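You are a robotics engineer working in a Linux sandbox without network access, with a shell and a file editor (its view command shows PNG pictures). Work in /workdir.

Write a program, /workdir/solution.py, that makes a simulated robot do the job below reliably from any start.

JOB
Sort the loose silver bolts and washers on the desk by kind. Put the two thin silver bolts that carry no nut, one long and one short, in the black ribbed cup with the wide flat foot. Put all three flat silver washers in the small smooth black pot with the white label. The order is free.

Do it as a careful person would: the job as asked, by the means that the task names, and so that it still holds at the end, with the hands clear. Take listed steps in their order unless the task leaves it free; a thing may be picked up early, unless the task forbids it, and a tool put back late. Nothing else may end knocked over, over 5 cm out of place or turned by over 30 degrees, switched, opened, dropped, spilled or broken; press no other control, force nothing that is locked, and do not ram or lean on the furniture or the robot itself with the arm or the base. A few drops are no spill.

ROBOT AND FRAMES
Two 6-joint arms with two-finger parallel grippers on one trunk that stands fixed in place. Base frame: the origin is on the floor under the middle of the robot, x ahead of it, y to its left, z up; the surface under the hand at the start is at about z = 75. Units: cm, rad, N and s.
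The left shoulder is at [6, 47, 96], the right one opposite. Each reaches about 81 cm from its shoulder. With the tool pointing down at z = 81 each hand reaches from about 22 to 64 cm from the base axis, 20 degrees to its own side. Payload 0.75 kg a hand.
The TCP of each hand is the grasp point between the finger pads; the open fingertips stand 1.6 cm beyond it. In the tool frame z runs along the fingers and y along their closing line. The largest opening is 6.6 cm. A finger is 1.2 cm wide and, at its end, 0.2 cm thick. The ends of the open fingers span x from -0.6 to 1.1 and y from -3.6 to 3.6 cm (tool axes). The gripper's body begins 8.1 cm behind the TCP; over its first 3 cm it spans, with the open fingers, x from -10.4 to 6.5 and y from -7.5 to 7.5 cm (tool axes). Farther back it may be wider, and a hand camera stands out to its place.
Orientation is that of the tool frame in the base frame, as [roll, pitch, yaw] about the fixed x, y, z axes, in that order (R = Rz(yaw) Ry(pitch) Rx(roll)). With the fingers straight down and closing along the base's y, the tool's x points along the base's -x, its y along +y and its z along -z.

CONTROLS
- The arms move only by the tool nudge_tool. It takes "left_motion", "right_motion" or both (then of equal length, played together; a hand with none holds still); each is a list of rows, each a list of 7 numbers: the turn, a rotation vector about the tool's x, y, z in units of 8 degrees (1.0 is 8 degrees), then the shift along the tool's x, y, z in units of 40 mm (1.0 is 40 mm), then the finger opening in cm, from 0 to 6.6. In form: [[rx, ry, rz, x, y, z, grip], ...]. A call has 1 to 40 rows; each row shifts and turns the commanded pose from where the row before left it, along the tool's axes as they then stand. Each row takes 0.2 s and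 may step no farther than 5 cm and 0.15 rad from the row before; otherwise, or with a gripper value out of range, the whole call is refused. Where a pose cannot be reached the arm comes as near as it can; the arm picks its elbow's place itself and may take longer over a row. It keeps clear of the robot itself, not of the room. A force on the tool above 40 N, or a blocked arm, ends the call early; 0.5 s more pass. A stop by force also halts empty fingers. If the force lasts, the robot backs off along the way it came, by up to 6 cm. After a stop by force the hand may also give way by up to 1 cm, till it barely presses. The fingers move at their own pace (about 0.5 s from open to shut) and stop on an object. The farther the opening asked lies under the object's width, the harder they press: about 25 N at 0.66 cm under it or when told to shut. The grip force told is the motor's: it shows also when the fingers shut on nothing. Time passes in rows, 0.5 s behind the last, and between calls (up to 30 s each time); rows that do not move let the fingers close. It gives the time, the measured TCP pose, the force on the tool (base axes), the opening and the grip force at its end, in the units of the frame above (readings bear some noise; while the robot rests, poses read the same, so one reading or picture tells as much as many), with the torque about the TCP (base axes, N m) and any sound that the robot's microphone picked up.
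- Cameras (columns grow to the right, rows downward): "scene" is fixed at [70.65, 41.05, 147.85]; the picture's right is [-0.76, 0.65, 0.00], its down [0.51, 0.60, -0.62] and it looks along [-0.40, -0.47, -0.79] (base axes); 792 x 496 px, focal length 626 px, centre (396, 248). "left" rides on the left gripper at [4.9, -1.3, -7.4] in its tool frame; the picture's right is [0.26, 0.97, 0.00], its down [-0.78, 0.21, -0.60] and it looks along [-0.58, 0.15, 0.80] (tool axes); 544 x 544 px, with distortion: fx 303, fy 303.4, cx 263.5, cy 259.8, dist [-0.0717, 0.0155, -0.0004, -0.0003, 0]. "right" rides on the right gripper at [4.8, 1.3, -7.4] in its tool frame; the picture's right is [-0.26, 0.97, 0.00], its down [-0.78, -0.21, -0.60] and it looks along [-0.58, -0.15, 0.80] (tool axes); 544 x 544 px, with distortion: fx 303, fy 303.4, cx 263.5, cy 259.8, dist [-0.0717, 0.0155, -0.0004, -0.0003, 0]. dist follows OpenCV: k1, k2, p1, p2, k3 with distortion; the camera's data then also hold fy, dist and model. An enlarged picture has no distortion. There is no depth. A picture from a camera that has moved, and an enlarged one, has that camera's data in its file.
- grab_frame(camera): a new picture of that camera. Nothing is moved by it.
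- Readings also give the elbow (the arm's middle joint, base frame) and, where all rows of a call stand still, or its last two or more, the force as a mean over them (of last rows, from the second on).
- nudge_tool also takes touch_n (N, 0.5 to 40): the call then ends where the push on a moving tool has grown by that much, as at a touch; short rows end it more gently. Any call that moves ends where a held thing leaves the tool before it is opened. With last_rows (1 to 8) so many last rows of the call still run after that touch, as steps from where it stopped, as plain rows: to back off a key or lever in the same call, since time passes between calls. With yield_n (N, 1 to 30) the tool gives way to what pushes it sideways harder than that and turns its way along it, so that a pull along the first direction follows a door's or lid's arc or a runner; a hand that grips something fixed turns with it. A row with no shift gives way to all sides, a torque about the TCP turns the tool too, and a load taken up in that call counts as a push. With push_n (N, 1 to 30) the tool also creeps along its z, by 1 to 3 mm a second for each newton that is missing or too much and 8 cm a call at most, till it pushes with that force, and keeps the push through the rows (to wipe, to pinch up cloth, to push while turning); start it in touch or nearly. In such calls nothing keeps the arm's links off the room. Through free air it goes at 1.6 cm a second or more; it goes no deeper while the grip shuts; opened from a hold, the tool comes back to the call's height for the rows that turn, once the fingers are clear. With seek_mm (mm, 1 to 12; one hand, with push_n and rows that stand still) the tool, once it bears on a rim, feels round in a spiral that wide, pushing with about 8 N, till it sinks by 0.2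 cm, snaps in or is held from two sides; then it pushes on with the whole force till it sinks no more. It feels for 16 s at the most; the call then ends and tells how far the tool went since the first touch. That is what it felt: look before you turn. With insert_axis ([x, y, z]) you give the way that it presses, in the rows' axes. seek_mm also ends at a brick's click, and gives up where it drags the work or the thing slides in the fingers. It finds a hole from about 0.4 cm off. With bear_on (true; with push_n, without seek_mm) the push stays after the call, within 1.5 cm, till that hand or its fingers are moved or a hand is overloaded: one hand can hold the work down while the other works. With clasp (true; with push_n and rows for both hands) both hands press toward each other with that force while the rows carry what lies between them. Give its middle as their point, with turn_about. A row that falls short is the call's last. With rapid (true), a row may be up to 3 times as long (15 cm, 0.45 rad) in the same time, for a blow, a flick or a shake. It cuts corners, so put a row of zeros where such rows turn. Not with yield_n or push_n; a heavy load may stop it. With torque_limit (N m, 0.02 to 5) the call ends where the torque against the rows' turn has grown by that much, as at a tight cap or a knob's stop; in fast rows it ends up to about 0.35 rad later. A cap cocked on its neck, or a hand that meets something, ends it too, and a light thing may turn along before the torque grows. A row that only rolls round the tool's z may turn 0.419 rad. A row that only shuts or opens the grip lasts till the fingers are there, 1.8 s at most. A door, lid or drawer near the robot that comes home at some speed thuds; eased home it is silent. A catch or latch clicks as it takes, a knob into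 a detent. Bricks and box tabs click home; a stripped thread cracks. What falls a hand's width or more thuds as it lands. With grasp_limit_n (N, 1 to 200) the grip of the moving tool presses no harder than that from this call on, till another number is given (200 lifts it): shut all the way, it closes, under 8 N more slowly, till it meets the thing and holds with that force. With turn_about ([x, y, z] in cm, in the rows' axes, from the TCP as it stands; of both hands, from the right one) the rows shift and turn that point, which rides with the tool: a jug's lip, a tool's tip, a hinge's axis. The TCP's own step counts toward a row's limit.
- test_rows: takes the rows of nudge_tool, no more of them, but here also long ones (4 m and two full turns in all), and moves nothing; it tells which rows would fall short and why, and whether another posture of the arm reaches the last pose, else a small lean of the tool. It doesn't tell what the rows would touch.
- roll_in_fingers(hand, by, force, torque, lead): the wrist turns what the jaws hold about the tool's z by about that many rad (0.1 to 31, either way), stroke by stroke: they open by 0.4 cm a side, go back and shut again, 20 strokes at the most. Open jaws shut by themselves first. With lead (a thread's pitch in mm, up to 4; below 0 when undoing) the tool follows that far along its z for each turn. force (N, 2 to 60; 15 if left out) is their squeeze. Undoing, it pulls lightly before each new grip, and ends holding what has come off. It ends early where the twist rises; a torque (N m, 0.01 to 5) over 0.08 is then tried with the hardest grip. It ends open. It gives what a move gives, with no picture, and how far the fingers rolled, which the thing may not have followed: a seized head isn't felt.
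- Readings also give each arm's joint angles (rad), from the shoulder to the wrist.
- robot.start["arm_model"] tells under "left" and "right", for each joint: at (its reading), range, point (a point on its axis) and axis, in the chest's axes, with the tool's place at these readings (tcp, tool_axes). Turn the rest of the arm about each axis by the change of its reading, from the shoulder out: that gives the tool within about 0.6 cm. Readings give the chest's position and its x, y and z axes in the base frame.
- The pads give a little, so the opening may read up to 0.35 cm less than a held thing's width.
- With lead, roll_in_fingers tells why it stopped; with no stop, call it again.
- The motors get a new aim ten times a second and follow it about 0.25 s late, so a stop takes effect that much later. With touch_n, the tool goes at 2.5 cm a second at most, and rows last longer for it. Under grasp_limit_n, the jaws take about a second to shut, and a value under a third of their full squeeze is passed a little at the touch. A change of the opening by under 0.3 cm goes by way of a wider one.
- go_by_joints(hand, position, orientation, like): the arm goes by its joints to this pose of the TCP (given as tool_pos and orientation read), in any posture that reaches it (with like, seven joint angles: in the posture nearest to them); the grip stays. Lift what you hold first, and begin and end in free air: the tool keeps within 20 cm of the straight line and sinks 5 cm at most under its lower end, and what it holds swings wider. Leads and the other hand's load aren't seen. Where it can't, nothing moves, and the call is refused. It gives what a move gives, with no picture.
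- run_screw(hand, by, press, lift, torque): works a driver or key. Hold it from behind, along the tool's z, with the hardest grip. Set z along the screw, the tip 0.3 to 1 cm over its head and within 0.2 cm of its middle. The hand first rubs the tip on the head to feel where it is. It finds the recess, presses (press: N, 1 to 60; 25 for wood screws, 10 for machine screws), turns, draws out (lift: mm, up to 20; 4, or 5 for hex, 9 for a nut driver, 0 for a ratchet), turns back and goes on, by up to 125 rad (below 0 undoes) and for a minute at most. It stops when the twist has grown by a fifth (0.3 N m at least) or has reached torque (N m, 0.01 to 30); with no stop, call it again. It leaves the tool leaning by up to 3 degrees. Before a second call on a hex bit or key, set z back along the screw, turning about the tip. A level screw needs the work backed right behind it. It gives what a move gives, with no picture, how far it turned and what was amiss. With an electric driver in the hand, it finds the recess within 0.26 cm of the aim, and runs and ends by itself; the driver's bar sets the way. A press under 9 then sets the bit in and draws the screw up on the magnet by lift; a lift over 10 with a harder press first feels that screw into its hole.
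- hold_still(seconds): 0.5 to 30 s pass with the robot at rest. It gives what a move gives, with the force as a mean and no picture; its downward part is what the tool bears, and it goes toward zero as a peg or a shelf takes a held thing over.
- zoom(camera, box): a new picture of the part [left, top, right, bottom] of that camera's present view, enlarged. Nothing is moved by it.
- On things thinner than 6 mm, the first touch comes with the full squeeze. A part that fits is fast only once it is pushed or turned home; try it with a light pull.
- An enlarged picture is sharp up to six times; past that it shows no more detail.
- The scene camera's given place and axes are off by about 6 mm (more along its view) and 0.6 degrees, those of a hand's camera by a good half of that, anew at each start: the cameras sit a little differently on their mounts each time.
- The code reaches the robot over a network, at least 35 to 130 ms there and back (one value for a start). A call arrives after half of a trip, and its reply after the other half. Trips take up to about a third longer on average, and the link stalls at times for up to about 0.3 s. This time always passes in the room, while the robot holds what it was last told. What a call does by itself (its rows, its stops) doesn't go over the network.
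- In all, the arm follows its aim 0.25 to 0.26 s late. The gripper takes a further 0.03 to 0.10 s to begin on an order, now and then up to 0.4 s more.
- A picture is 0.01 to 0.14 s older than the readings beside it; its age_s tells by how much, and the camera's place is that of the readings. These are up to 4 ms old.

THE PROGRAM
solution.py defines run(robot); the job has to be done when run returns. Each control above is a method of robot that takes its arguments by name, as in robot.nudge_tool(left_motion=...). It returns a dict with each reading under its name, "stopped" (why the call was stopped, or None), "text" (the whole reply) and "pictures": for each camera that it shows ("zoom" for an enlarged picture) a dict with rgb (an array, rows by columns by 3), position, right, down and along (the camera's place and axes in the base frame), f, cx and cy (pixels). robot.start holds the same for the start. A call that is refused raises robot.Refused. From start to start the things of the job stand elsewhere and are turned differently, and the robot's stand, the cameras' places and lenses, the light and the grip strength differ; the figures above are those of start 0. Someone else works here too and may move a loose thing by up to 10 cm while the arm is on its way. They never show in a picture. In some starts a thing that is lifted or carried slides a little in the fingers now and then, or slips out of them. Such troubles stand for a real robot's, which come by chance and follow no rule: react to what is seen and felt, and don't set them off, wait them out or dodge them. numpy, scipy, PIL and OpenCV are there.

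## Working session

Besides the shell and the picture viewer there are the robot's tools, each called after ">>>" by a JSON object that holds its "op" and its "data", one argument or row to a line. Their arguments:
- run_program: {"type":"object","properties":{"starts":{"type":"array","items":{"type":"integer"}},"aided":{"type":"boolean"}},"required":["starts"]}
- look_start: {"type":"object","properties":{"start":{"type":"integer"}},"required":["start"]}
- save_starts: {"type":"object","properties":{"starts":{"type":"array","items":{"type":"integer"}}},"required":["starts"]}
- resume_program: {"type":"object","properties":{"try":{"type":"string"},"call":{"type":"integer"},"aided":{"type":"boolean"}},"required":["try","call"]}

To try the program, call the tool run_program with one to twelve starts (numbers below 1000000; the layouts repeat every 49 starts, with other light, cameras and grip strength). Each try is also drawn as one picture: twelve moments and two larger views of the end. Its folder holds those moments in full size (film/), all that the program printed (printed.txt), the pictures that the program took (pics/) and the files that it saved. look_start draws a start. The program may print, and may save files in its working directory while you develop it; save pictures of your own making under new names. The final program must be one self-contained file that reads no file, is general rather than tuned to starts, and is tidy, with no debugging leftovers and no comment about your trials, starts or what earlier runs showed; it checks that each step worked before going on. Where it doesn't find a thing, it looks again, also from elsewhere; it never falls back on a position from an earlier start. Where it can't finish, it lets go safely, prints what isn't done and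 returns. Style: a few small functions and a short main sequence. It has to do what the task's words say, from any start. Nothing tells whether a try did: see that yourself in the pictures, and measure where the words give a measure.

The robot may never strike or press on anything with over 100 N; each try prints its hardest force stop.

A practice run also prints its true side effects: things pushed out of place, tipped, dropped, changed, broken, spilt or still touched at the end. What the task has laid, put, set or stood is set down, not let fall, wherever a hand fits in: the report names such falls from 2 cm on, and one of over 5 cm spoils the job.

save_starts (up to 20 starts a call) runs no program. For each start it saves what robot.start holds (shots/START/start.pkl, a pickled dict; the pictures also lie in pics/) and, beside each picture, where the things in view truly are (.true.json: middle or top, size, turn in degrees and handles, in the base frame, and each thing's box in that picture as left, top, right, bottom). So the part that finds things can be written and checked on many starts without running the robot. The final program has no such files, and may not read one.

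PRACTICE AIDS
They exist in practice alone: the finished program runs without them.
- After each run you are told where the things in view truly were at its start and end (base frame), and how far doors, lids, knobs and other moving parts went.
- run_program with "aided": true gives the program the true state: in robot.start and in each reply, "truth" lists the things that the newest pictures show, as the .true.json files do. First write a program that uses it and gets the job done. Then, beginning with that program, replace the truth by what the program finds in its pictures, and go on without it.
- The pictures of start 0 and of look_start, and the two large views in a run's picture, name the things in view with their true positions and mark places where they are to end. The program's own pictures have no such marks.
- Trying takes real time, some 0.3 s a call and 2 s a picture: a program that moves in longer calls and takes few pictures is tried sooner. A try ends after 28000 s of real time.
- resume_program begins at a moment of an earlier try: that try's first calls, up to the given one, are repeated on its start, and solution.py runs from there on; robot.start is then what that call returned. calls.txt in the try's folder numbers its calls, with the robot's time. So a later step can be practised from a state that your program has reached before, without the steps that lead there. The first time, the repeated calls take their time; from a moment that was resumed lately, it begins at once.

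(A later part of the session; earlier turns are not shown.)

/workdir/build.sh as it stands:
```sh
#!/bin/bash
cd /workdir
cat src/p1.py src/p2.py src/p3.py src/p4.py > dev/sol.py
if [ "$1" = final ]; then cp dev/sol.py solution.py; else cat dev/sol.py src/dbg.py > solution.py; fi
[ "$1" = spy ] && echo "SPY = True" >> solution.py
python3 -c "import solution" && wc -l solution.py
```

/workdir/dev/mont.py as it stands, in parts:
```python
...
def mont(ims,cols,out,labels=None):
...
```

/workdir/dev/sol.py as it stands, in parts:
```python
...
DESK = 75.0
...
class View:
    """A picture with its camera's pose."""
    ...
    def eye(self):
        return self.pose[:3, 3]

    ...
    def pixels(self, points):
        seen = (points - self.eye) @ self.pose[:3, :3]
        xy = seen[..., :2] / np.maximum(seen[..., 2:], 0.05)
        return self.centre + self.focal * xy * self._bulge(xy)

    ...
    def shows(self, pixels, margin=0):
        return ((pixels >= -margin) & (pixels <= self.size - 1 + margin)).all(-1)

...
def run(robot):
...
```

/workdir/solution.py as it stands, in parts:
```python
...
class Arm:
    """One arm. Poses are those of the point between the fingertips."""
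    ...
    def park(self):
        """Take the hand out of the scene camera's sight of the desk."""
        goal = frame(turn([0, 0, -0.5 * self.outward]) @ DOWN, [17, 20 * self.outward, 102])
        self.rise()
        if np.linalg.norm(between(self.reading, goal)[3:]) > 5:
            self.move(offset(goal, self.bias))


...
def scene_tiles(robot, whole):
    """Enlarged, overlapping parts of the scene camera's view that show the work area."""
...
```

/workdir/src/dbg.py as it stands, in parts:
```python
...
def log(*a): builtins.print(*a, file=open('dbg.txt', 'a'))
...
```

```bash
cd /workdir; cat > dev/lg.sh <<'E'
#!/bin/bash
# lg.sh RUN [from to] : log lines whose call number is in range
awk -v a=${2:-0} -v b=${3:-99999} '{ if ($0 ~ /^  [0-9]/) n=$1; else if ($0 ~ /^ ?(LOOK|GRIP|STOP|SURVEY|PLAN) /) n=$2; if (n>=a && n<=b) print }' /workdir/runs/$1/dbg.txt | sed -E 's/ +/ /g; s/\[ /[/g; s/ \]/]/g' | cut -c1-190
E
chmod +x dev/lg.sh; dev/lg.sh 011_start7 0 45; echo ======; dev/lg.sh 011_start5 0 62
```

```text
 1 l goal [38. 15. 93.] lean 0 err [0.06 -0.1 0.04] [-0.5 -0.1 0.1] lag v-3 ^12 ^1 ^-1 v1 v-1 F [3.8, -3.4, 6.1] w 4.45
MOUNT [0.49 -0.35 -0.67]
 3 l goal [17. 20. 102.] lean 0 err [-0.07 0.03 0.68] [-1.1 -1. -0.2] lag ^-3 v-7 ^5 v5 ^5 ^-2 F [6.4, -12.0, 4.2] w 4.0
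 4 r goal [38. -15. 93.] lean 0 err [0.07 0.17 0.02] [0.2 -0.2 0.2] lag ^3 ^9 v-6 ^4 v-1 v-1 F [-8.1, -8.2, 1.1] w 3.99
MOUNT [-0.06 0.2 -0.04]
 6 r goal [17. -20. 102.] lean 0 err [-0.21 -0.01 0.39] [0.6 -0.5 0.2] lag ^-3 v-14 ^2 ^7 ^4 ^-2 F [5.6, 11.5, 3.0] w 3.99
SURVEY 13 
 pot [47.75 -17.04 75.] 0 0.81 
 cup [49.05 1.49 75.] 0 0.92 
 long bolt [36.18 18.07 75.] 56 0.85 
 large washer [25.27 1.32 75.] 0 0.80 
 long bolt [33.47 12.54 75.] 23 0.69 
 small washer [28.61 -18.84 75.] 0 0.82 
 small washer [42.63 -24.01 75.] 0 0.81
 PLAN 14 left [-80. 0.]
 15 l goal [36.18 18.34 82.5] lean 0 err [0.24 -0.11 0.24] [-0.6 -0.6 0.] lag v-2 ^17 v-10 v-4 v4 v0 F [-7.9, 5.9, 2.7] w 1.76
 LOOK 16 left q 0.63 A 344 0.61 0.63 bias [-1.05 2.8 2.64] [-0.21 0.33 -0.71] tip [36.21 18.56 82.03]
 SIGHT long bolt [36.55 18.37 75.] 53 0.63 moved [0.37 0.3 0.]
 PLAN 17 left [-85. 0.]
 18 l goal [36.56 18.63 77.] lean 0 err [0.06 -0.33 0.21] [-0.4 -0.2 -0.1] lag ^1 ^13 ^8 v-7 v-4 v-1 F [2.9, -2.6, 5.9] w 1.76
 LOOK 19 left q 0.66 A 208 0.66 bias [-0.87 2.65 3.25] [-0.13 0.5 -0.72] tip [36.7 18.47 77.2]
 SIGHT long bolt [36.34 18.11 75.] 52 0.64 moved [-0.2 -0.26 0.]
 20 l goal [36.36 18.37 75.7] lean 0 err [0.03 -0.1 0.04] [-0. -0.2 -0.2] lag ^0 ^12 ^7 v-2 v-3 v-3 F [4.1, -3.0, 4.3] w 1.76
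 21 l goal [36.36 18.37 75.1] lean 0 err [0.01 0.06 -0.02] [-0.2 0.3 0.1] lag v-1 ^12 ^6 ^-5 v-3 v7 F [1.0, -2.1, 6.1] w 1.76
 22 l goal [36.36 18.37 74.95] lean 0 err [-0.08 0.05 -0.08] [-0.1 0.2 0.1] lag ^2 ^11 ^4 v-9 v-2 ^6 F [2.3, -0.7, 5.1] w 1.76
 23 l goal [36.36 18.37 74.8] lean 0 err [-0.03 -0. 0.01] [-0.1 0.2 0.] lag ^2 ^12 v-7 v-9 v-5 ^9 F [-9.4, 9.2, 4.4] w 1.76
 24 l goal [36.36 18.37 74.65] lean 0 err [0.08 -0.11 0.08] [-0.2 0.2 0.] lag ^2 ^10 v-1 v-10 v-9 ^9 F [-9.7, 10.8, 4.6] w 1.76
 25 l goal [36.36 18.37 74.5] lean 0 err [-0.13 -0.09 -0.04] [-0.1 0.1 0.] lag ^-1 ^12 ^5 v-7 v-1 ^2 F [4.4, -3.5, 4.4] w 1.76
 26 l goal [36.36 18.37 74.35] lean 0 err [-0.08 0.15 -0.1] [0. 0.2 0.1] lag v-3 ^11 ^3 v-7 v-2 ^7 F [-2.7, 1.5, 5.8] w 1.76
 27 l goal [36.36 18.37 74.2] lean 0 err [0.11 -0.04 -0.02] [-0.1 0.1 0.1] lag ^3 ^9 v-3 v-7 v-6 ^7 F [-10.2, 10.6, 2.4] w 1.76
 28 l goal [36.36 18.37 74.05] lean 0 err [0.05 -0.07 0.06] [-0.1 -0.1 0.2] lag ^0 ^13 ^8 v-3 v-3 ^-1 F [7.7, -6.2, 11.6] w 1.79
 29 l goal [36.36 18.37 73.9] lean 0 err [0.02 -0.16 0.21] [-0.2 -0.2 0.1] lag ^-1 ^16 ^8 v-3 v-4 v-6 F [1.7, -1.0, 8.9] w 1.77
 30 l goal [36.36 18.37 73.75] lean 0 err [0.1 -0.12 0.4] [-0.2 -0.3 0.1] lag v-6 ^21 ^8 v-3 v-8 v-4 F [1.5, -4.1, 12.6] w 1.79
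PRINT Looking again: the left hand did not feel the desk
 31 l goal [36.46 18.25 82.5] lean 0 err [0.09 0.08 0.23] [-0.4 -0.1 0.3] lag v-1 v-20 v-11 ^-1 ^6 v0 F [-1.8, 2.5, -9.4] w 1.76
 32 l goal [16.87 20.5 101.28] lean 2 err [-0.19 0.18 0.43] [-1.1 -0.7 -0.1] lag ^-4 v-2 v-18 ^6 ^12 ^0 F [1.8, 0.0, -8.0] w 1.76
SURVEY 39 
 pot [47.75 -17.04 75.] 0 0.81 
 cup [49.05 1.49 75.] 0 0.92 
 long bolt [36.27 18.04 75.] 55 0.84 
 large washer [25.27 1.32 75.] 0 0.79 
 short bolt [33. 12.39 75.] 28 0.79 
 small washer [28.6 -18.86 75.] 0 0.81 
 small washer [42.63 -24.01 75.] 0 0.81
 PLAN 40 left [-80. 0.]
 41 l goal [36.27 18.31 82.5] lean 0 err [0.11 -0.04 -0.02] [-0.4 -0.3 0.3] lag v-4 ^13 v-11 v-5 v5 v-5 F [-6.5, 6.2, 2.1] w 1.76
 LOOK 42 left q 0.61 A 366 0.61 bias [-1.05 2.77 2.88] [-0.12 0.46 -0.7] tip [36.4 18.22 82.49]
 SIGHT long bolt [36.57 18.41 75.] 53 0.58 moved [0.3 0.37 0.]
 PLAN 43 left [-85. 0.]
 44 l goal [36.58 18.67 77.] lean 0 err [0.12 -0.08 0.08] [-0.4 0.2 -0.1] lag v-2 ^11 ^12 v-13 v-5 v9 F [1.5, -3.0, 4.8] w 1.76
 LOOK 45 left q 0.68 A 206 0.68 bias [-0.86 2.72 3.56] [-0.13 0.48 -0.73] tip [36.68 18.61 77.05]
 SIGHT long bolt [36.29 18.07 75.] 57 0.68 moved [-0.27 -0.34 0.]
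======
 1 l goal [38. 15. 93.] lean 0 err [0.05 -0.04 0.03] [0.1 0.1 0.3] lag v-4 ^7 v-3 ^3 v-10 v-8 F [-10.8, 9.6, -0.7] w 4.03
MOUNT [-0.51 0.21 -0.33]
 3 l goal [17. 20. 102.] lean 0 err [-0.16 0.07 0.39] [-0.7 -0.4 -0.1] lag ^0 v-12 ^1 ^6 ^5 ^0 F [5.9, -11.4, 0.8] w 4.03
 4 r goal [38. -15. 93.] lean 0 err [0.19 0.15 0.16] [0.4 -0.3 -0.5] lag v-3 ^10 ^9 ^2 v-2 v-8 F [-4.2, -2.3, 2.8] w 4.0
MOUNT [-0.09 0.15 -0.07]
 6 r goal [17. -20. 102.] lean 0 err [-0.13 0.07 0.42] [1. -0.6 0.4] lag ^-2 v-13 ^3 ^6 ^10 ^2 F [5.8, 13.6, 4.0] w 4.0
SURVEY 13 
 pot [50.31 -11.39 75.] 0 0.87 
 cup [55.35 6.43 75.] 0 0.93 
 long bolt [45.96 22.93 75.] 19 0.85 
 large washer [36.41 -2.87 75.] 0 0.79 
 short bolt [27.82 17.37 75.] 119 0.76 
 small washer [28.17 -10.7 75.] 0 0.80 
 small washer [38.95 -18.8 75.] 0 0.79
 PLAN 14 left [50. 0.]
 15 l goal [46.02 23.08 82.5] lean 0 err [-0.05 -0.08 0.] [-0.1 0.5 0.1] lag v-4 ^6 v-1 ^-2 ^-6 ^5 F [-13.0, 6.5, 1.6] w 1.82
 LOOK 16 left q 0.91 A 281 0.9 0.91 bias [-1.75 -0.21 -3.83] [-0.11 -0.74 0.01] tip [45.86 22.26 82.51]
 SIGHT long bolt [45.91 22.91 75.] 21 0.80 moved [-0.05 -0.03 0.]
 PLAN 17 left [50. 0.]
 18 l goal [45.97 23.06 77.] lean 0 err [0.09 0.14 0.02] [-0.3 -0. 0.2] lag v0 ^12 ^0 v-8 v-1 ^8 F [1.3, -1.8, 5.6] w 1.82
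 LOOK 19 left q 0.84 A 137 0.84 bias [-1.79 -0.15 -3.89] [-0.18 -0.69 0.01] tip [46. 23.24 77.01]
 SIGHT long bolt [45.9 22.99 75.] 22 0.81 moved [-0.01 0.08 0.]
 20 l goal [45.96 23.14 75.7] lean 0 err [-0.25 -0.02 -0.13] [0. 0.5 -0.2] lag ^5 ^10 ^0 v-13 v-6 ^13 F [-4.0, 3.6, 5.0] w 1.82
 21 l goal [45.96 23.14 75.7] lean 0 err [0.17 -0.21 -0.07] [-0. -0.4 0.] lag ^2 ^6 v-4 v-6 v-1 ^4 F [-0.6, 1.0, 2.6] w 1.82
 22 l goal [45.96 23.14 75.7] lean 0 err [-0.3 -0.19 -0.04] [-0.2 0.6 -0.] lag v-4 v-28 ^-1 ^-8 ^2 v2 F [8.4, -4.3, -7.7] w 1.82
 23 l goal [45.96 23.14 75.7] lean 0 err [0.14 -0.03 0.21] [0.1 -0.2 0.2] lag v-4 v-26 v-2 v-6 v-8 ^1 F [0.8, -0.6, -7.0] w 1.82
 24 l goal [45.96 23.14 75.7] lean 0 err [0.22 -0.11 0.19] [-0.4 -0.3 0.1] lag v-2 ^10 ^4 ^-6 v-4 v0 F [2.7, -1.4, 4.5] w 1.82
 25 l goal [45.96 23.14 75.7] lean 0 err [-0.04 0.16 -0.04] [0.1 0.4 0.1] lag v0 ^7 ^4 v-10 ^-3 v2 F [-8.1, 3.9, 4.0] w 1.82
 26 l goal [45.96 23.14 75.1] lean 0 err [0.02 0.01 0.08] [-0.2 -0. 0.] lag ^5 ^11 ^2 v-12 v-4 ^7 F [3.2, -0.4, 5.4] w 1.82
 27 l goal [45.96 23.14 74.95] lean 0 err [-0.04 -0.07 0.05] [-0.2 0. -0.1] lag ^3 ^10 ^2 v-12 v-5 ^7 F [0.3, 0.8, 4.6] w 1.82
 28 l goal [45.96 23.14 74.8] lean 0 err [-0.02 -0.04 0.1] [-0.1 -0. -0.2] lag ^3 ^11 ^2 v-10 v-6 ^7 F [-0.1, 1.2, 9.5] w 1.82
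 29 l goal [45.96 23.14 74.65] lean 0 err [-0.02 -0.04 0.25] [-0.1 -0. -0.2] lag ^3 ^14 ^2 v-11 v-9 ^7 F [-1.6, 1.0, 9.7] w 1.82
 30 l goal [45.96 23.14 74.5] lean 0 err [-0.02 -0.04 0.4] [-0.1 -0. -0.2] lag ^3 ^17 ^2 v-11 v-12 ^7 F [-4.0, 1.0, 11.2] w 1.86
 31 l goal [45.96 23.14 74.35] lean 0 err [-0.03 -0.14 0.55] [-0.1 -0.1 -0.3] lag ^1 ^21 ^2 v-11 v-13 ^7 F [-5.8, 3.6, 16.2] w 1.89
STOP 34 stopped in row 1 (left hand): the force on the tool passed its limit at 40 N (the readings are from after the stop); the commanded pose is now the measured one
PRINT Looking again: the left arm stopped in row 1 (left hand): the force on the tool passed its limit at 40 N (the readings are from after the stop); the commanded pose is now the measured 
 35 l goal [45.95 23.05 82.5] lean 0 err [0.02 0.1 -0.17] [0.6 -0.3 0.1] lag ^0 v-30 v-3 ^6 ^0 v-9 F [0.5, -0.4, -10.0] w 0.48
 36 l goal [16.82 19.31 102.01] lean 1 err [-0.08 0.17 0.12] [-0.1 -1.3 0.3] lag ^-12 v-14 v-11 ^15 ^3 ^-18 F [2.0, -0.4, -8.2] w 0.48
SURVEY 43 
 pot [50.31 -11.39 75.] 0 0.86 
 cup [55.35 6.43 75.] 0 0.93 
 large washer [36.4 -2.9 75.] 0 0.79 
 small washer [28.15 -10.73 75.] 0 0.80 
 short bolt [27.86 17.34 75.] 119 0.74 
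 small washer [38.96 -18.78 75.] 0 0.79
 PLAN 44 right [-60. 0.]
 45 r goal [28.07 -10.86 82.5] lean 0 err [-0.04 -0.02 -0.14] [-0.1 0.3 -0.4] lag v-3 ^7 v-9 ^0 v-6 ^0 F [-7.9, -12.4, 3.0] w 3.01
 LOOK 46 right q 0.80 A 348 0.8 0.8 bias [-0.42 -0.58 -1.02] [0.36 -0.21 -0.02] tip [28.4 -11.08 82.34]
 SIGHT small washer [28.17 -10.68 75.] 0 0.71 moved [0.02 0.05 0.]
 PLAN 47 right [-60. 0.]
 48 r goal [28.09 -10.81 77.] lean 0 err [-0.18 0.26 -0.03] [0.3 0.2 0.1] lag ^1 ^8 ^5 ^-4 v-2 v0 F [2.0, 2.3, 4.8] w 3.01
 LOOK 49 right q 0.77 A 189 0.77 bias [-0.55 -0.47 -0.8] [0.29 -0.29 -0.02] tip [27.83 -10.62 76.97]
 SIGHT small washer [28.16 -10.72 75.] 0 0.73 moved [-0.01 -0.04 0.]
 50 r goal [28.08 -10.84 75.7] lean 0 err [-0.02 -0.12 -0.05] [-0.4 0.1 -0.1] lag v-5 ^7 ^5 v-3 v-9 ^0 F [0.0, 0.1, 5.3] w 3.01
 51 r goal [28.08 -10.84 75.1] lean 0 err [0.02 -0.06 -0.01] [-0.2 0. -0.1] lag v-4 ^7 ^7 ^1 v-11 v-4 F [-0.3, 0.9, 6.3] w 3.01
 52 r goal [28.08 -10.84 74.95] lean 0 err [0.05 -0.02 0.1] [-0.1 -0. -0.1] lag v-4 ^9 ^7 ^1 v-11 v-3 F [-1.6, -4.0, 6.9] w 3.01
 53 r goal [28.08 -10.84 74.8] lean 0 err [0.05 -0.02 0.25] [-0.1 -0. -0.1] lag v-4 ^13 ^7 ^1 v-15 v-3 F [-2.4, -4.2, 10.8] w 2.98
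 54 r goal [28.08 -10.84 74.65] lean 0 err [0.05 -0.02 0.31] [-0.1 -0. 0.] lag v-4 ^14 ^7 ^1 v-17 v-2 F [-3.4, -3.7, 13.1] w 2.94
 55 r goal [28.08 -10.84 74.5] lean 0 err [0.04 -0.02 0.46] [-0.1 0. -0.] lag v-4 ^18 ^7 ^0 v-20 v-2 F [-4.2, -5.4, 15.9] w 2.94
 GRIP 58 1.4 w 1.7 f 10.0 tip [28.17 -10.72 74.96]
 GRIP 61 0 w 1.7 f 9.8 tip [28.17 -10.72 74.96]
```

```bash
cd /workdir; for s in 3 6 8; do echo == $s; grep -E "SURVEY|^   [a-z]|PRINT|PICKED|PUT|MOUNT" runs/011_start$s/dbg.txt | sed -E 's/ +/ /g; s/\[ /[/g; s/ 75. ?\]/]/; s/Looking again: //' | awk '/^ [a-z]/{printf "%s;",$0; next}{printf "\n%s",$0}' | cut -c1-520; echo; done
```

```text
== 3

MOUNT [-0.18 -0.23 0.1 ]
MOUNT [-0.86 -0.16 0.62]
SURVEY 13  pot [58.04 0.26] 0 0.82 ; cup [49.64 12.4] 0 0.95 ; thick post [54.35 -24.84] 0 0.76 ; long bolt [33.88 16.05] -103 0.71 ; thin post [50.77 -18.72] 0 0.68 ; short bolt [27.84 14.1] 70 0.79 ; small washer [44.65 -8.98] 0 0.77 ; thin post [60.54 -10.66] 0 0.59 ; long bolt [18.55 40.21] 0 0.52 ; long bolt [66.69 17.27] -84 0.46 ; short bolt [32.08 -22.28] -95 0.47;
PICKED short bolt [27.84 14.1] 70 0.79
PUT cup [49.64 12.4] 0 0.95
PICKED small washer [44.65 -8.98] 0 0.77
PUT pot [58.04 0.26] 0 0.82
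PICKED long bolt [33.88 16.05] -103 0.71
PUT cup [49.64 12.4] 0 0.95
SURVEY 131  pot [58.4 0.32] 0 0.82 ; cup [49.64 12.4] 0 0.94 ; thick post [54.34 -24.86] 0 0.77 ; thin post [50.76 -18.75] 0 0.68 ; thin post [60.54 -10.66] 0 0.59 ; long bolt [18.66 41.2] -181 0.47 ; long bolt [66.69 17.27] -84 0.47 ; short bolt [32.08 -22.28] -95 0.48;
SURVEY 157  pot [58.4 0.32] 0 0.82 ; cup [49.64 12.4] 0 0.94 ; thick post [54.43 -24.85] 0 0.94 ; thick post [22.51 -4.79] 0 0.77 ; thin post [50.8 -18.66] 0 0.83 ; long bolt [58.19 -9.72] -39 0.74 ; long bolt [68.66 -14.08] -11 0.70 ; long bolt [65.11 -12.95] 146 0.66 ; short bolt [45.32 -22.37] -84 0.64 ; long bolt [66.17 17.94] 94 0.55 ; thick post [61.5 -32.6] 0 0.48 ; short bolt [31.55 -21.94] -93 0.51 ; short bolt [73. 21.36] 34 0.51 ; short bolt [46.09 -35.78] -88 0.50 ; short bolt [55.32 -8.6] -32 0.48 ; sh
PRINT the long bolt is not where it was seen
SURVEY 173  pot [58.41 0.26] 0 0.82 ; cup [49.64 12.4] 0 0.94 ; thick post [54.34 -24.86] 0 0.77 ; thin post [50.76 -18.75] 0 0.68 ; long bolt [57.79 -9.6] -28 0.65 ; thin post [60.54 -10.66] 0 0.59 ; long bolt [18.56 40.25] 0 0.52 ; long bolt [66.7 17.29] -84 0.47 ; short bolt [32.07 -22.31] -95 0.48;
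SURVEY 199  pot [58.41 0.26] 0 0.82 ; cup [49.64 12.4] 0 0.94 ; thick post [54.49 -24.9] 0 0.94 ; thick post [22.54 -4.68] 0 0.78 ; thin post [50.91 -18.65] 0 0.82 ; long bolt [58.29 -9.78] -36 0.74 ; long bolt [68.45 -13.97] -8 0.68 ; long bolt [64.95 -12.88] -32 0.62 ; short bolt [45.33 -22.28] -84 0.64 ; long bolt [58.26 -23.68] 10 0.57 ; long bolt [65.87 18.02] 89 0.54 ; thick post [61.68 -32.65] 0 0.49 ; short bolt [68.86 -16.03] -9 0.58 ; short bolt [31.6 -21.95] -93 0.52 ; small washer [46.59 -36.15] 0 0.51 
PRINT the long bolt is not where it was seen
SURVEY 213  pot [58.4 0.32] 0 0.82 ; cup [49.64 12.4] 0 0.94 ; thick post [54.34 -24.86] 0 0.77 ; thin post [50.76 -18.75] 0 0.68 ; long bolt [57.78 -9.62] -28 0.66 ; thin post [60.54 -10.66] 0 0.59 ; long bolt [18.63 40.24] 0 0.52 ; long bolt [66.69 17.27] -84 0.47 ; short bolt [32.08 -22.28] -95 0.47;
SURVEY 239  pot [58.4 0.32] 0 0.82 ; cup [49.64 12.4] 0 0.94 ; thick post [54.49 -24.74] 0 0.93 ; thick post [22.54 -4.79] 0 0.76 ; thin post [50.85 -18.6] 0 0.83 ; thick post [58.36 -9.19] 0 0.71 ; long bolt [68.27 -13.52] 13 0.63 ; long bolt [64.9 -12.9] 143 0.62 ; short bolt [45.31 -22.39] -86 0.65 ; long bolt [65.88 17.83] 92 0.54 ; short bolt [68.83 -15.93] -11 0.57 ; thick post [61.48 -32.61] 0 0.48 ; short bolt [46.1 -35.69] -88 0.51 ; short bolt [31.56 -21.96] -98 0.50 ; short bolt [73.33 21.67] 43 0.48 ; s
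PRINT the short bolt is not where it was seen
SURVEY 250  pot [58.4 0.32] 0 0.82 ; cup [49.64 12.4] 0 0.94 ; thick post [54.34 -24.86] 0 0.77 ; thin post [50.76 -18.75] 0 0.68 ; long bolt [57.79 -9.6] -28 0.65 ; thin post [60.52 -10.65] 0 0.59 ; long bolt [18.58 41.2] -178 0.47 ; long bolt [66.69 17.27] -84 0.47 ; short bolt [32.08 -22.28] -95 0.47;
SURVEY 276  pot [58.4 0.32] 0 0.82 ; cup [49.64 12.4] 0 0.94 ; thick post [54.45 -24.8] 0 0.93 ; thick post [22.53 -4.83] 0 0.78 ; thin post [50.87 -18.66] 0 0.83 ; long bolt [58.11 -9.59] -39 0.72 ; long bolt [68.5 -13.96] -10 0.70 ; long bolt [64.98 -12.93] 143 0.63 ; short bolt [45.24 -22.44] -86 0.64 ; long bolt [66.08 17.94] 89 0.55 ; long bolt [54.21 -22.7] 58 0.54 ; short bolt [68.86 -15.95] -14 0.57 ; thick post [61.61 -32.49] 0 0.48 ; short bolt [31.52 -21.99] -96 0.50 ; small washer [67.1 21.16] 0 0.51 ; 
PRINT the long bolt is not where it was seen
SURVEY 292  pot [58.4 0.32] 0 0.82 ; cup [49.64 12.4] 0 0.94 ; thick post [54.34 -24.86] 0 0.77 ; thin post [50.76 -18.75] 0 0.68 ; long bolt [57.81 -9.63] -28 0.66 ; thin post [60.52 -10.65] 0 0.59 ; short bolt [22.73 12.] 112 0.55 ; long bolt [18.54 41.28] -178 0.48 ; long bolt [66.69 17.27] -84 0.47 ; short bolt [32.07 -22.31] -95 0.47;
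SURVEY 318  pot [58.4 0.32] 0 0.82 ; cup [49.64 12.4] 0 0.94 ; thick post [54.49 -24.83] 0 0.92 ; thick post [22.54 -4.73] 0 0.74 ; thin post [50.89 -18.65] 0 0.82 ; long bolt [58.18 -9.66] -39 0.73 ; thin post [64.88 -13.2] 0 0.67 ; long bolt [68.26 -13.51] 13 0.62 ; short bolt [45.21 -22.38] -82 0.64 ; long bolt [66.19 17.88] 91 0.55 ; thick post [61.55 -32.67] 0 0.48 ; short bolt [31.52 -21.94] -95 0.52 ; small washer [73.2 21.55] 0 0.52 ; short bolt [46.13 -35.81] -87 0.49 ; small washer [67.26 21.23] 0 0.51;
PRINT the small washer is not where it was seen
SURVEY 332  pot [58.41 0.26] 0 0.82 ; cup [49.64 12.4] 0 0.94 ; thick post [54.34 -24.86] 0 0.77 ; thin post [50.76 -18.75] 0 0.68 ; long bolt [57.78 -9.62] -28 0.66 ; thin post [60.52 -10.65] 0 0.59 ; long bolt [18.51 41.21] -178 0.48 ; long bolt [66.69 17.27] -84 0.46 ; short bolt [32.08 -22.28] -95 0.48;
SURVEY 358  pot [58.41 0.26] 0 0.82 ; cup [49.64 12.4] 0 0.94 ; thick post [54.47 -24.81] 0 0.93 ; thick post [22.55 -4.81] 0 0.79 ; thin post [50.89 -18.66] 0 0.80 ; long bolt [58.17 -9.68] -39 0.71 ; long bolt [68.43 -13.54] 9 0.63 ; short bolt [45.43 -22.33] -83 0.63 ; long bolt [66.16 17.86] 92 0.55 ; short bolt [68.92 -15.99] -10 0.57 ; thick post [61.64 -32.57] 0 0.48 ; long bolt [55.84 -8.95] -29 0.51 ; short bolt [31.67 -22.02] -96 0.51 ; short bolt [46.24 -35.69] -88 0.49 ; short bolt [72.76 21.35] 43 0.49
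PRINT Not done: 2 of the parts for the pot not put in

== 6

MOUNT [-0.05 0.08 -0.26]
MOUNT [-0.01 0.09 -0.49]
SURVEY 13  pot [55.5 -9.82] 0 0.87 ; cup [53.77 14.73] 0 0.94 ; thick post [54.57 -34.09] 0 0.69 ; long bolt [39.8 17.36] 143 0.77 ; thin post [51.15 -28.25] 0 0.70 ; thin post [42.36 -17.87] 0 0.66 ; large washer [24.25 -0.6] 0 0.68 ; small washer [34.74 -8.29] 0 0.78 ; long bolt [60.62 -21.39] 149 0.60 ; long bolt [66.43 6.6] -84 0.47 ; thin post [67.14 10.13] 0 0.46;
PICKED small washer [34.74 -8.29] 0 0.78
PUT pot [55.5 -9.82] 0 0.87
PICKED long bolt [39.8 17.36] 143 0.77
PUT cup [53.77 14.73] 0 0.94
PICKED large washer [24.25 -0.6] 0 0.68
PUT pot [55.5 -9.82] 0 0.87
PRINT the long bolt is not in the fingers
SURVEY 166  pot [55.57 -9.96] 0 0.82 ; cup [53.77 14.73] 0 0.93 ; thick post [54.62 -34.1] 0 0.70 ; thin post [51.12 -28.24] 0 0.70 ; thin post [42.35 -17.9] 0 0.66 ; long bolt [60.52 -21.3] 154 0.63 ; long bolt [66.43 6.6] -84 0.47 ; thin post [67.17 10.18] 0 0.46;
PRINT the long bolt is not where it was seen
SURVEY 177  pot [55.57 -9.96] 0 0.82 ; cup [53.77 14.73] 0 0.93 ; thick post [54.56 -34.11] 0 0.70 ; thin post [51.11 -28.27] 0 0.70 ; thin post [42.36 -17.87] 0 0.66 ; long bolt [60.52 -21.3] 154 0.63 ; long bolt [66.41 6.64] -84 0.47 ; thin post [67.14 10.2] 0 0.46 ; short bolt [32.98 -31.65] -98 0.45;
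PRINT the long bolt is not where it was seen
SURVEY 190  pot [55.57 -9.96] 0 0.82 ; cup [53.77 14.73] 0 0.93 ; thick post [54.56 -34.11] 0 0.70 ; thin post [51.15 -28.25] 0 0.70 ; thin post [42.3 -17.92] 0 0.66 ; long bolt [60.49 -21.29] 154 0.64 ; long bolt [66.41 6.57] -84 0.47 ; thin post [67.12 10.14] 0 0.46;
PRINT the long bolt is not where it was seen
SURVEY 201  pot [55.57 -9.96] 0 0.82 ; cup [53.77 14.73] 0 0.93 ; thick post [54.56 -34.11] 0 0.70 ; thin post [51.11 -28.27] 0 0.70 ; thin post [42.36 -17.87] 0 0.66 ; long bolt [66.43 6.6] -84 0.47 ; thin post [67.19 10.17] 0 0.45;
SURVEY 227  pot [55.57 -9.96] 0 0.82 ; cup [53.77 14.73] 0 0.93 ; thin post [51.09 -28.31] 0 0.80 ; thick post [54.49 -34.12] 0 0.70 ; long bolt [65.66 -23.76] 152 0.76 ; small washer [41.8 -17.94] 0 0.86 ; short bolt [23.81 6.04] -49 0.72 ; short bolt [53.56 39.36] 84 0.66 ; long bolt [65.82 6.78] 94 0.58 ; short bolt [45.83 -31.58] -84 0.63 ; long bolt [54.75 -16.49] 89 0.57 ; long bolt [56.07 -18.76] -34 0.56 ; short bolt [32.57 -31.05] -98 0.55 ; long bolt [18.29 -3.94] -75 0.47 ; small washer [66.55 10.42] 0 0
PICKED small washer [41.8 -17.94] 0 0.86
PUT pot [55.57 -9.96] 0 0.82
PRINT the short bolt is not in the fingers
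SURVEY 300  pot [55.44 -9.96] 0 0.81 ; cup [53.77 14.73] 0 0.93 ; thick post [54.56 -34.11] 0 0.70 ; thin post [51.12 -28.24] 0 0.70 ; long bolt [60.75 -20.95] 152 0.61 ; long bolt [66.41 6.64] -84 0.47 ; thin post [67.17 10.18] 0 0.46;
SURVEY 326  pot [55.44 -9.96] 0 0.81 ; cup [53.77 14.73] 0 0.93 ; thin post [51.08 -28.31] 0 0.81 ; thick post [54.47 -34.03] 0 0.69 ; long bolt [66.39 -23.64] 149 0.74 ; short bolt [23.74 6.09] -49 0.75 ; long bolt [65.89 7.04] 92 0.59 ; short bolt [53.58 39.64] 89 0.64 ; long bolt [56.56 -18.46] -34 0.57 ; short bolt [45.87 -31.79] -86 0.62 ; long bolt [61.12 -19.93] 132 0.54 ; short bolt [32.59 -31.21] -93 0.55 ; small washer [66.63 10.38] 0 0.53 ; long bolt [18.33 -3.61] -70 0.46 ; thin post [62.74 27.32] 0 0.4
PICKED short bolt [23.74 6.09] -49 0.75
PUT cup [53.77 14.73] 0 0.93
PRINT the short bolt is not in the fingers
SURVEY 408  pot [55.44 -9.96] 0 0.82 ; cup [53.77 14.73] 0 0.93 ; thick post [54.62 -34.1] 0 0.69 ; thin post [51.12 -28.24] 0 0.70 ; long bolt [60.81 -20.59] 154 0.61 ; long bolt [66.41 6.64] -84 0.48 ; thin post [67.14 10.13] 0 0.47 ; short bolt [58.26 -19.38] -26 0.46 ; short bolt [32.98 -31.65] -98 0.45;

== 8

MOUNT [0.12 0.54 0.17]
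MOUNT [-0.52 -0.22 0.27]
SURVEY 15  pot [53.81 4.76] 0 0.85 ; cup [60.96 19.45] 0 0.96 ; long bolt [41.45 26.24] 146 0.87 ; thick post [61.31 -29.12] 0 0.74 ; large washer [37.52 4.49] 0 0.78 ; thick post [57.98 -22.73] 0 0.61 ; small washer [45.64 -20.31] 0 0.83 ; short bolt [33.99 15.83] -89 0.76 ; long bolt [68.24 -16.18] -26 0.63 ; thin post [67.22 -36.64] 0 0.56 ; long bolt [24.75 -4.81] 95 0.51 ; long bolt [24.75 -37.08] -94 0.47 ; long bolt [24.7 -27.87] -95 0.46 ; short bolt [53.16 -26.98] -84 0.46;
PICKED long bolt [41.45 26.24] 146 0.87
PUT cup [60.96 19.45] 0 0.96
PICKED small washer [45.64 -20.31] 0 0.83
PICKED small washer [40. -3.] 18 0.78
PUT pot [53.81 4.76] 0 0.85
PICKED large washer [37.52 4.49] 0 0.78
PUT pot [53.81 4.76] 0 0.85
PICKED short bolt [33.99 15.83] -89 0.76
PUT cup [60.96 19.45] 0 0.96
PRINT the long bolt is not where it was seen
SURVEY 217  pot [53.76 4.82] 0 0.81 ; cup [60.96 19.45] 0 0.95 ; thick post [61.31 -29.12] 0 0.74 ; thick post [57.96 -22.71] 0 0.62 ; short bolt [67.82 -15.93] -25 0.56 ; short bolt [53.16 -26.98] -84 0.46;
SURVEY 243  pot [53.76 4.82] 0 0.81 ; cup [60.96 19.45] 0 0.95 ; thick post [61.38 -29.06] 0 0.90 ; thin post [57.86 -23.18] 0 0.80 ; thin post [29.81 -7.23] 0 0.71 ; long bolt [74.7 -18.47] 171 0.62 ; short bolt [52.48 -26.04] -81 0.64 ; long bolt [69.04 -15.64] 147 0.55 ; long bolt [72.85 12.68] 78 0.54 ; short bolt [39.12 -25.46] -93 0.57 ; short bolt [52.94 -38.92] -86 0.53 ; long bolt [28.24 -27.22] -86 0.47;
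PRINT the short bolt is not where it was seen
SURVEY 256  pot [53.76 4.82] 0 0.81 ; cup [60.96 19.45] 0 0.95 ; thick post [61.34 -29.09] 0 0.74 ; thick post [57.98 -22.73] 0 0.62 ; thin post [67.22 -36.64] 0 0.55 ; long bolt [24.78 -4.83] 95 0.53 ; short bolt [67.82 -15.93] -25 0.56 ; long bolt [24.72 -37.7] -96 0.46 ; short bolt [39.48 -26.17] -96 0.45 ; short bolt [53.16 -26.98] -84 0.45;
SURVEY 282  pot [53.76 4.82] 0 0.81 ; cup [60.96 19.45] 0 0.95 ; thick post [61.45 -29.12] 0 0.90 ; thin post [57.84 -23.18] 0 0.82 ; long bolt [74.68 -18.51] 171 0.64 ; short bolt [52.39 -25.82] -84 0.65 ; long bolt [69.13 -15.8] -27 0.57 ; long bolt [73.13 11.51] -75 0.56 ; small washer [30.09 -7.11] 0 0.63 ; long bolt [71.01 -16.62] -11 0.53 ; short bolt [39. -25.61] -93 0.57 ; short bolt [52.97 -38.81] -86 0.53;
PRINT the long bolt is not where it was seen
SURVEY 302  pot [53.76 4.82] 0 0.81 ; cup [60.96 19.45] 0 0.95 ; thick post [61.34 -29.09] 0 0.74 ; thick post [57.98 -22.73] 0 0.62 ; long bolt [68.24 -16.18] -26 0.63 ; long bolt [24.76 -4.88] 93 0.51 ; long bolt [24.72 19.78] 95 0.51 ; short bolt [53.16 -26.98] -84 0.46 ; short bolt [39.48 -26.17] -95 0.46;
SURVEY 328  pot [53.76 4.82] 0 0.81 ; cup [60.96 19.45] 0 0.95 ; thick post [61.32 -29.06] 0 0.90 ; thin post [57.86 -23.16] 0 0.80 ; thick post [69.2 -16.28] 0 0.68 ; thin post [29.83 -7.35] 0 0.72 ; long bolt [64.93 -14.25] -38 0.66 ; short bolt [52.47 -26.21] -81 0.63 ; long bolt [73.21 12.6] 92 0.54 ; short bolt [39. -25.62] -93 0.58 ; short bolt [53.1 -39.13] -86 0.55 ; long bolt [28.28 -27.87] -87 0.47;
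PRINT the long bolt is not where it was seen
SURVEY 341  pot [53.76 4.82] 0 0.80 ; cup [60.96 19.45] 0 0.95 ; thick post [61.34 -29.09] 0 0.74 ; thick post [57.96 -22.71] 0 0.62 ; long bolt [24.67 19.89] -87 0.54 ; long bolt [24.76 -4.88] 93 0.51 ; short bolt [30.23 -7.35] -98 0.49 ; short bolt [53.16 -26.98] -84 0.46 ; short bolt [39.46 -26.14] -96 0.45;
SURVEY 367  pot [53.76 4.82] 0 0.80 ; cup [60.96 19.45] 0 0.95 ; thick post [61.4 -29.07] 0 0.92 ; thin post [57.81 -23.15] 0 0.79 ; thin post [29.76 -7.23] 0 0.74 ; short bolt [52.39 -25.71] -86 0.64 ; long bolt [72.88 12.53] 88 0.54 ; short bolt [39.02 -25.62] -93 0.56 ; short bolt [53.16 -39.08] -86 0.53 ; long bolt [28.24 -26.99] -87 0.47;
PRINT Not done: 1 of the parts for the pot not put in
```

```bash
cd /workdir; cat dev/ev1.py dev/mont.py; ls runs/011_start3 runs/011_start3/pics | head -30; du -sh runs; df -h . | tail -1
```

```text
import sys,pickle,glob,time
from sol import *
from mont import mont
np.set_printoptions(precision=2,suppress=True,linewidth=200)
KEY={'long six':'long bolt','short six':'short bolt','eight-millimetre washer':'large washer','six-millimetre washer':'small washer','pot':'pot','yellow bolt':'thin post','big silver bolt':'thick post','cap':'cup'}
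def key(n): return next((v for k,v in KEY.items() if k in n),None)
PARTS=list(KINDS)[:4]
def nms(f,r=1.5):
    out=[]
    for t in sorted(f,key=lambda t:-t.score):
        if all(np.linalg.norm(t.place-o.place)>r for o in out): out.append(t)
    return out
def draw(v,t,n=150,half=None):
    K=KINDS[t.kind];P=frame(turn([0,0,t.yaw]),t.place)
    A=v.pixels(transform(P,np.vstack(K.pieces))); c=(A.min(0)+A.max(0))/2; h=half or (A.max(0)-A.min(0)).max()*0.75
    s=n/2/h
    im=cv2.warpAffine(v.rgb[...,::-1].astype(np.uint8),np.c_[np.eye(2)*s,n/2-s*c],(n,n),flags=cv2.INTER_CUBIC)
    for p in K.pieces: cv2.polylines(im,[cv2.convexHull(np.int32(((v.pixels(transform(P,p))-c)*s+n/2)*16))],True,(0,0,255),1,shift=4)
    return im
if __name__=='__main__':
    ims=[];lab=[]
    for run in sorted(glob.glob('runs/00[34]*'))[int(sys.argv[1])::2]:
        L=pickle.load(open(f'{run}/log.pkl','rb')); T=L[2]['truth']; t0=time.time()
        f=[]
        for e in L:
            if e['tag']=='tile': f+=find_small(View(e['pic']))
        v=View(L[2]['pic']); n=len(f); f=nms(f)+[find_vessel(v,k) for k in VESSELS]
        good=[];bad=[]
        for t in f:
            m=min(T,key=lambda q:np.linalg.norm(q['centre'][:2]-t.place[:2])-(key(q['name'])==t.kind)); d=np.linalg.norm(m['centre'][:2]-t.place[:2])
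            nm=''.join(w[0] for w in t.kind.split())
            if d<3 and key(m['name'])==t.kind: good.append('%s %.2f'%(nm,t.score)+(' (%d)'%((np.degrees(t.yaw)-m['yaw']+90)%360-90) if 'bolt' in t.kind else ''))
            else: bad.append('%s %.2f %s'%(nm,t.score,t.place[:2].round()))
        print(run[5:],'%.0fs'%(time.time()-t0),n,len(good),', '.join(good),'\n      BAD',', '.join(sorted(bad,key=lambda s:-float(s.split()[1]))[:5]))
import cv2,numpy as np
def mont(ims,cols,out,labels=None):
    h=max(i.shape[0] for i in ims); w=max(i.shape[1] for i in ims)
    rows=(len(ims)+cols-1)//cols
    M=np.zeros((rows*h,cols*w,3),np.uint8)
    for k,i in enumerate(ims):
        r,c=divmod(k,cols)
        if i.ndim==2: i=np.dstack([i]*3)
        M[r*h:r*h+i.shape[0],c*w:c*w+i.shape[1]]=i
        if labels: cv2.putText(M,str(labels[k]),(c*w+3,r*h+16),0,0.55,(0,255,0),2)
    cv2.imwrite(out,M)
runs/011_start3:
calls.txt
dbg.txt
film
film.png
log.pkl
pics
printed.txt
solution.py

runs/011_start3/pics:
000_left.json
000_left.png
000_right.json
000_right.png
000_scene.json
000_scene.png
002_zoom.json
002_zoom.png
006_zoom.json
006_zoom.png
009_scene.json
009_scene.png
010_zoom.json
010_zoom.png
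011_zoom.json
011_zoom.png
012_zoom.json
012_zoom.png
013_zoom.json
3.4G	runs
/dev/vda        252G  4.8G   77G   6% /
```

```bash
cd /workdir; cat > dev/ev7.py <<'E'
from ev1 import *
def at(run,ns,places,half=2.2):
    L=pickle.load(open(f'runs/{run}/log.pkl','rb'))
    for p in places:
        P=np.array([*p,DESK])
        for hand in (0,1):
            c=[]
            for e in L:
                if not ns[0]<=e['n']<=ns[1] or e.get('tag','').startswith('spy'): continue
                if hand and e.get('tag')=='look': v=View(e['pic'],e['tip']@e['mount'])
                elif not hand and e['cam']=='scene' and e['box']: v=View(e['pic'])
                else: continue
                px=v.pixels(P)
                if v.shows(px,-10): c.append((np.linalg.norm(px-v.size/2),e['n'],v,px))
            for _,n,v,px in sorted(c,key=lambda a:a[0])[:1]:
                h=half*v.focal[0]/np.linalg.norm(P-v.eye); s=95/h
                ims.append(cv2.warpAffine(v.rgb[...,::-1].astype(np.uint8),np.c_[np.eye(2)*s,95-s*px],(190,190),flags=cv2.INTER_CUBIC)); lab.append('%s %d %d,%d'%(run[9:],n,*p))
ims=[];lab=[]
at('011_start3',(120,160),[(22.7,12),(22.5,-4.8),(58,-9.7),(45.3,-22.4),(66.2,17.9),(31.6,-22),(18.5,40.2),(68.5,-14)])
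at('011_start6',(192,227),[(23.8,6),(42,-17.9),(60.6,-21.4),(53.6,39.4),(65.7,-23.8)])
at('011_start8',(208,243),[(29.9,-7.2),(24.75,-4.8),(52.5,-26)])
mont(ims,8,'dev/a.png',lab)
E
PYTHONPATH=dev python3 dev/ev7.py
```

```text
Traceback (most recent call last):
  File "/workdir/dev/ev7.py", line 1, in <module>
    from ev1 import *
  File "/workdir/dev/ev1.py", line 2, in <module>
    from sol import *
  File "/workdir/dev/sol.py", line 11, in <module>
    import cv2
ModuleNotFoundError: No module named 'cv2'
```

View /workdir/dev/a.png

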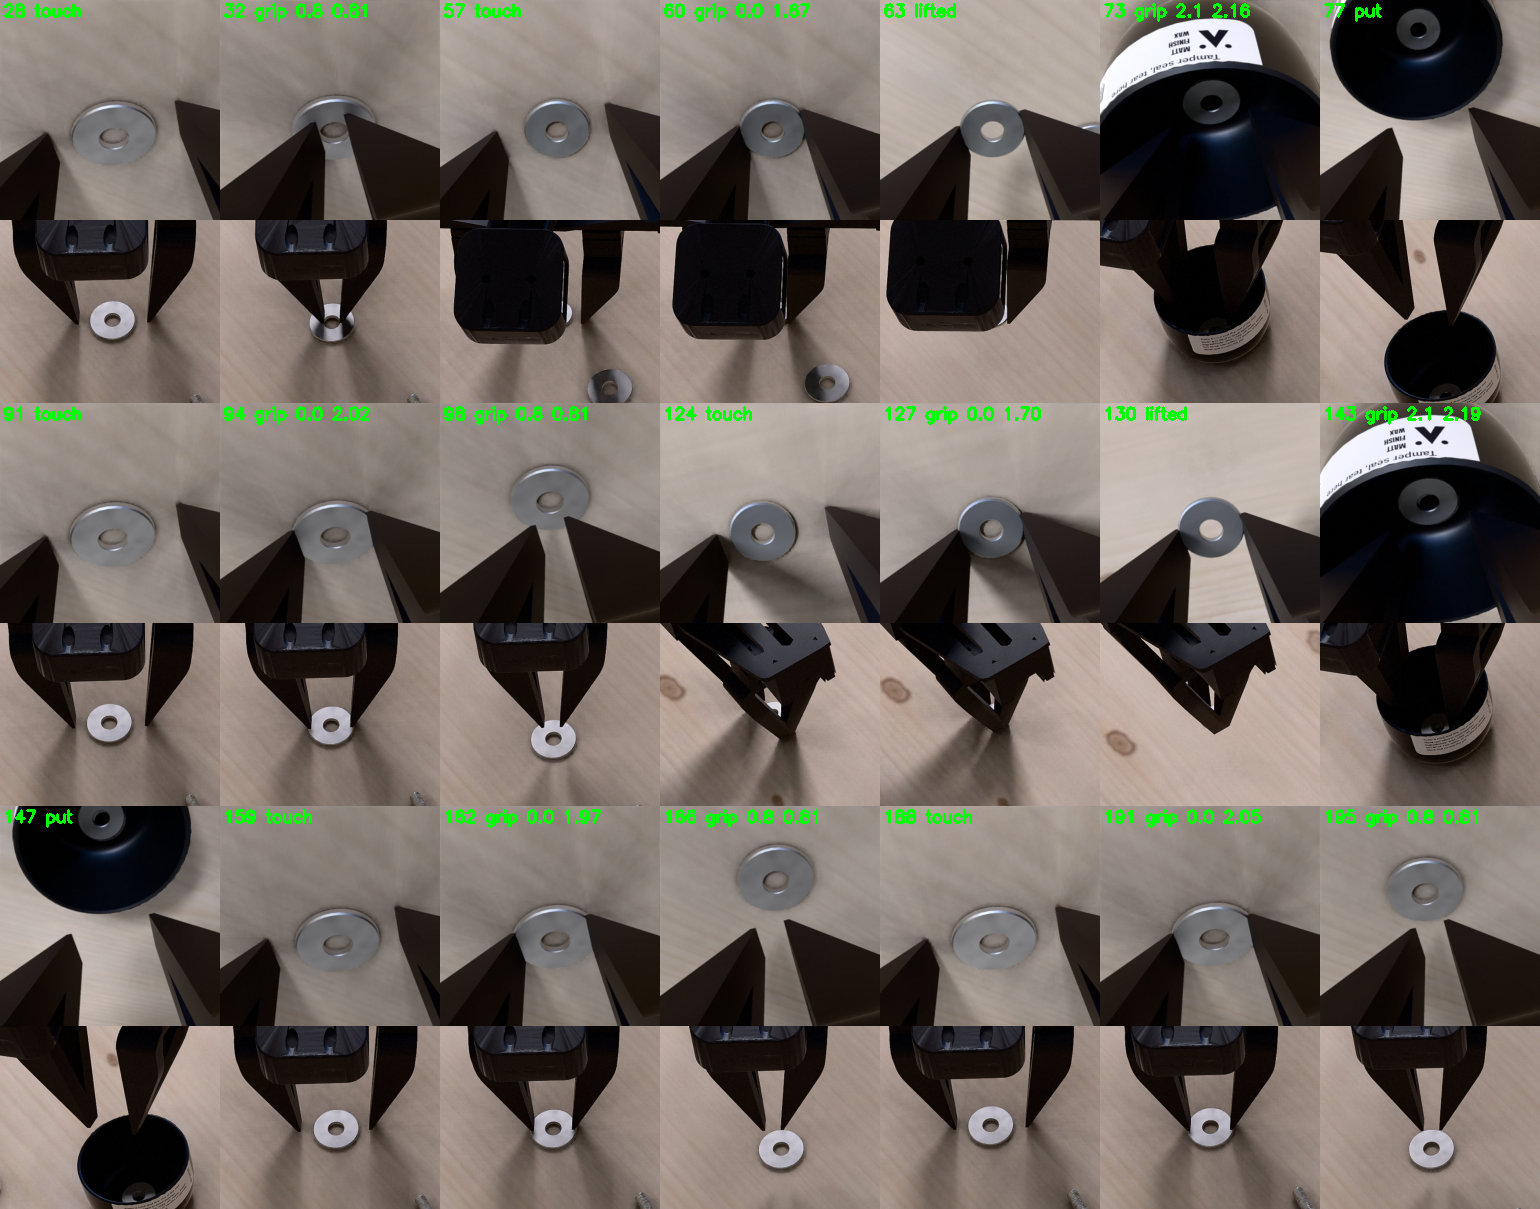

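View /workdir/runs/011_start3/pics/009_scene.png

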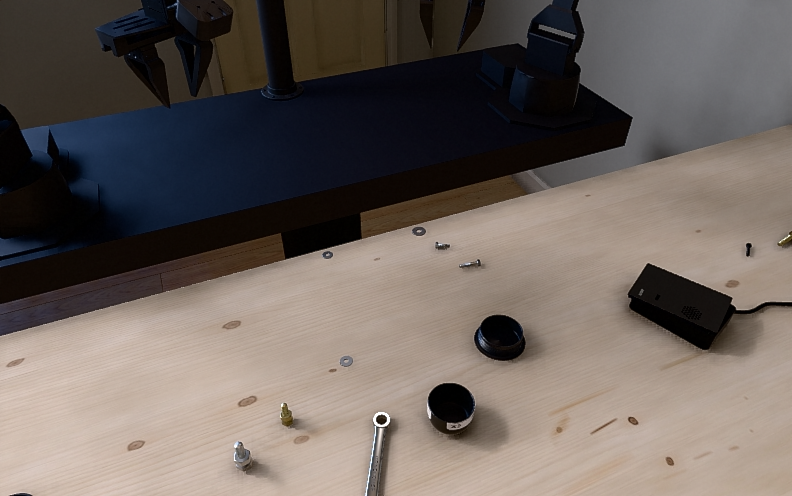

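```bash
cd /workdir; python3 dev/ev7.py
```

```text
(no output)
```

View /workdir/dev/a.png

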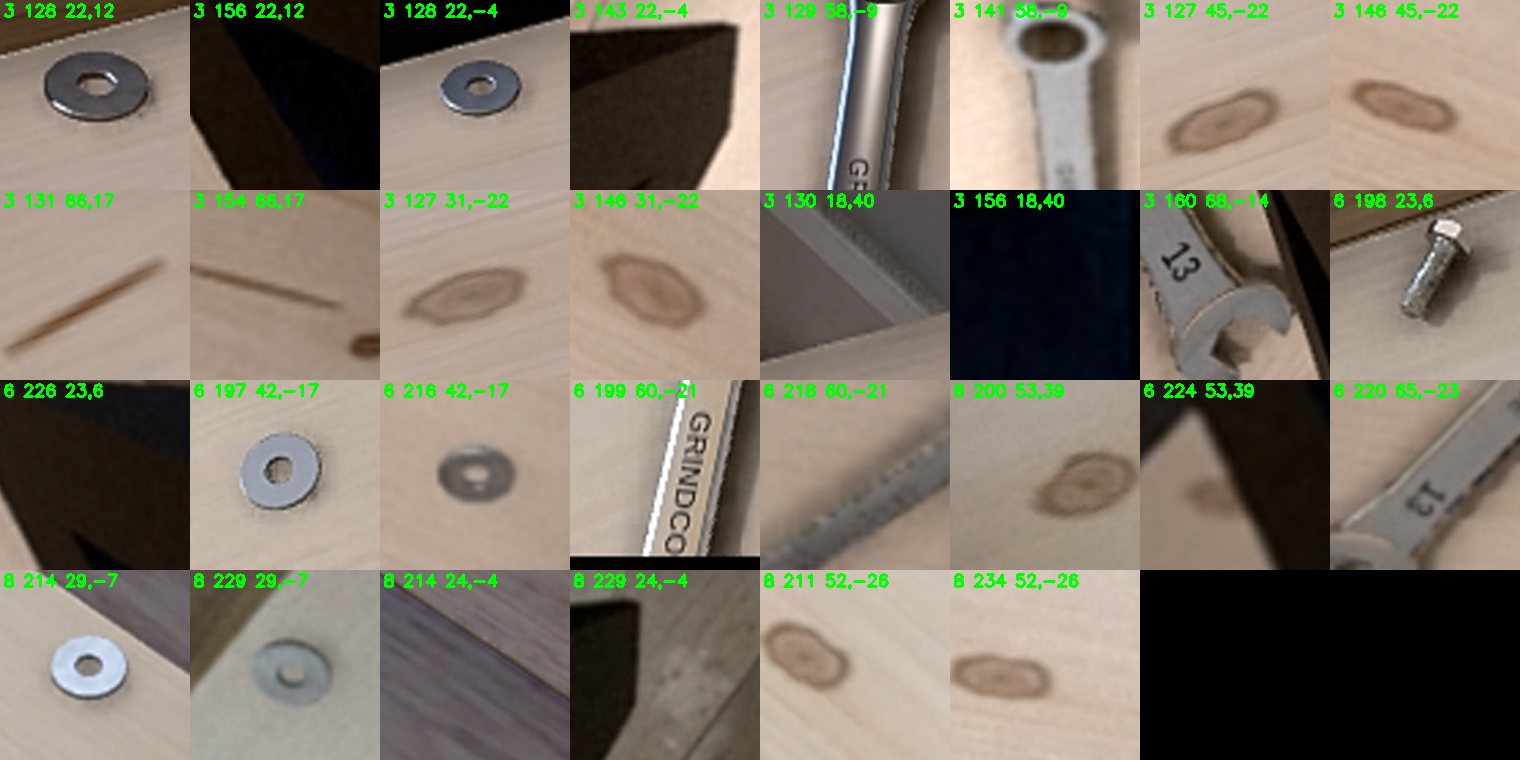

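```bash
cd /workdir; cat > src/exp3.py <<'E'

def _run(robot):
    arms = [Arm(robot, side, None) for side in ("left", "right")]
    arms[1].other, arms[0].other = arms
    for arm in arms: arm.park()
    whole = View(robot.grab_frame(camera="scene")["pictures"]["scene"])
    list(scene_tiles(robot, whole))
E
./build.sh; cat src/exp3.py >> solution.py
```

```text
991 solution.py
```

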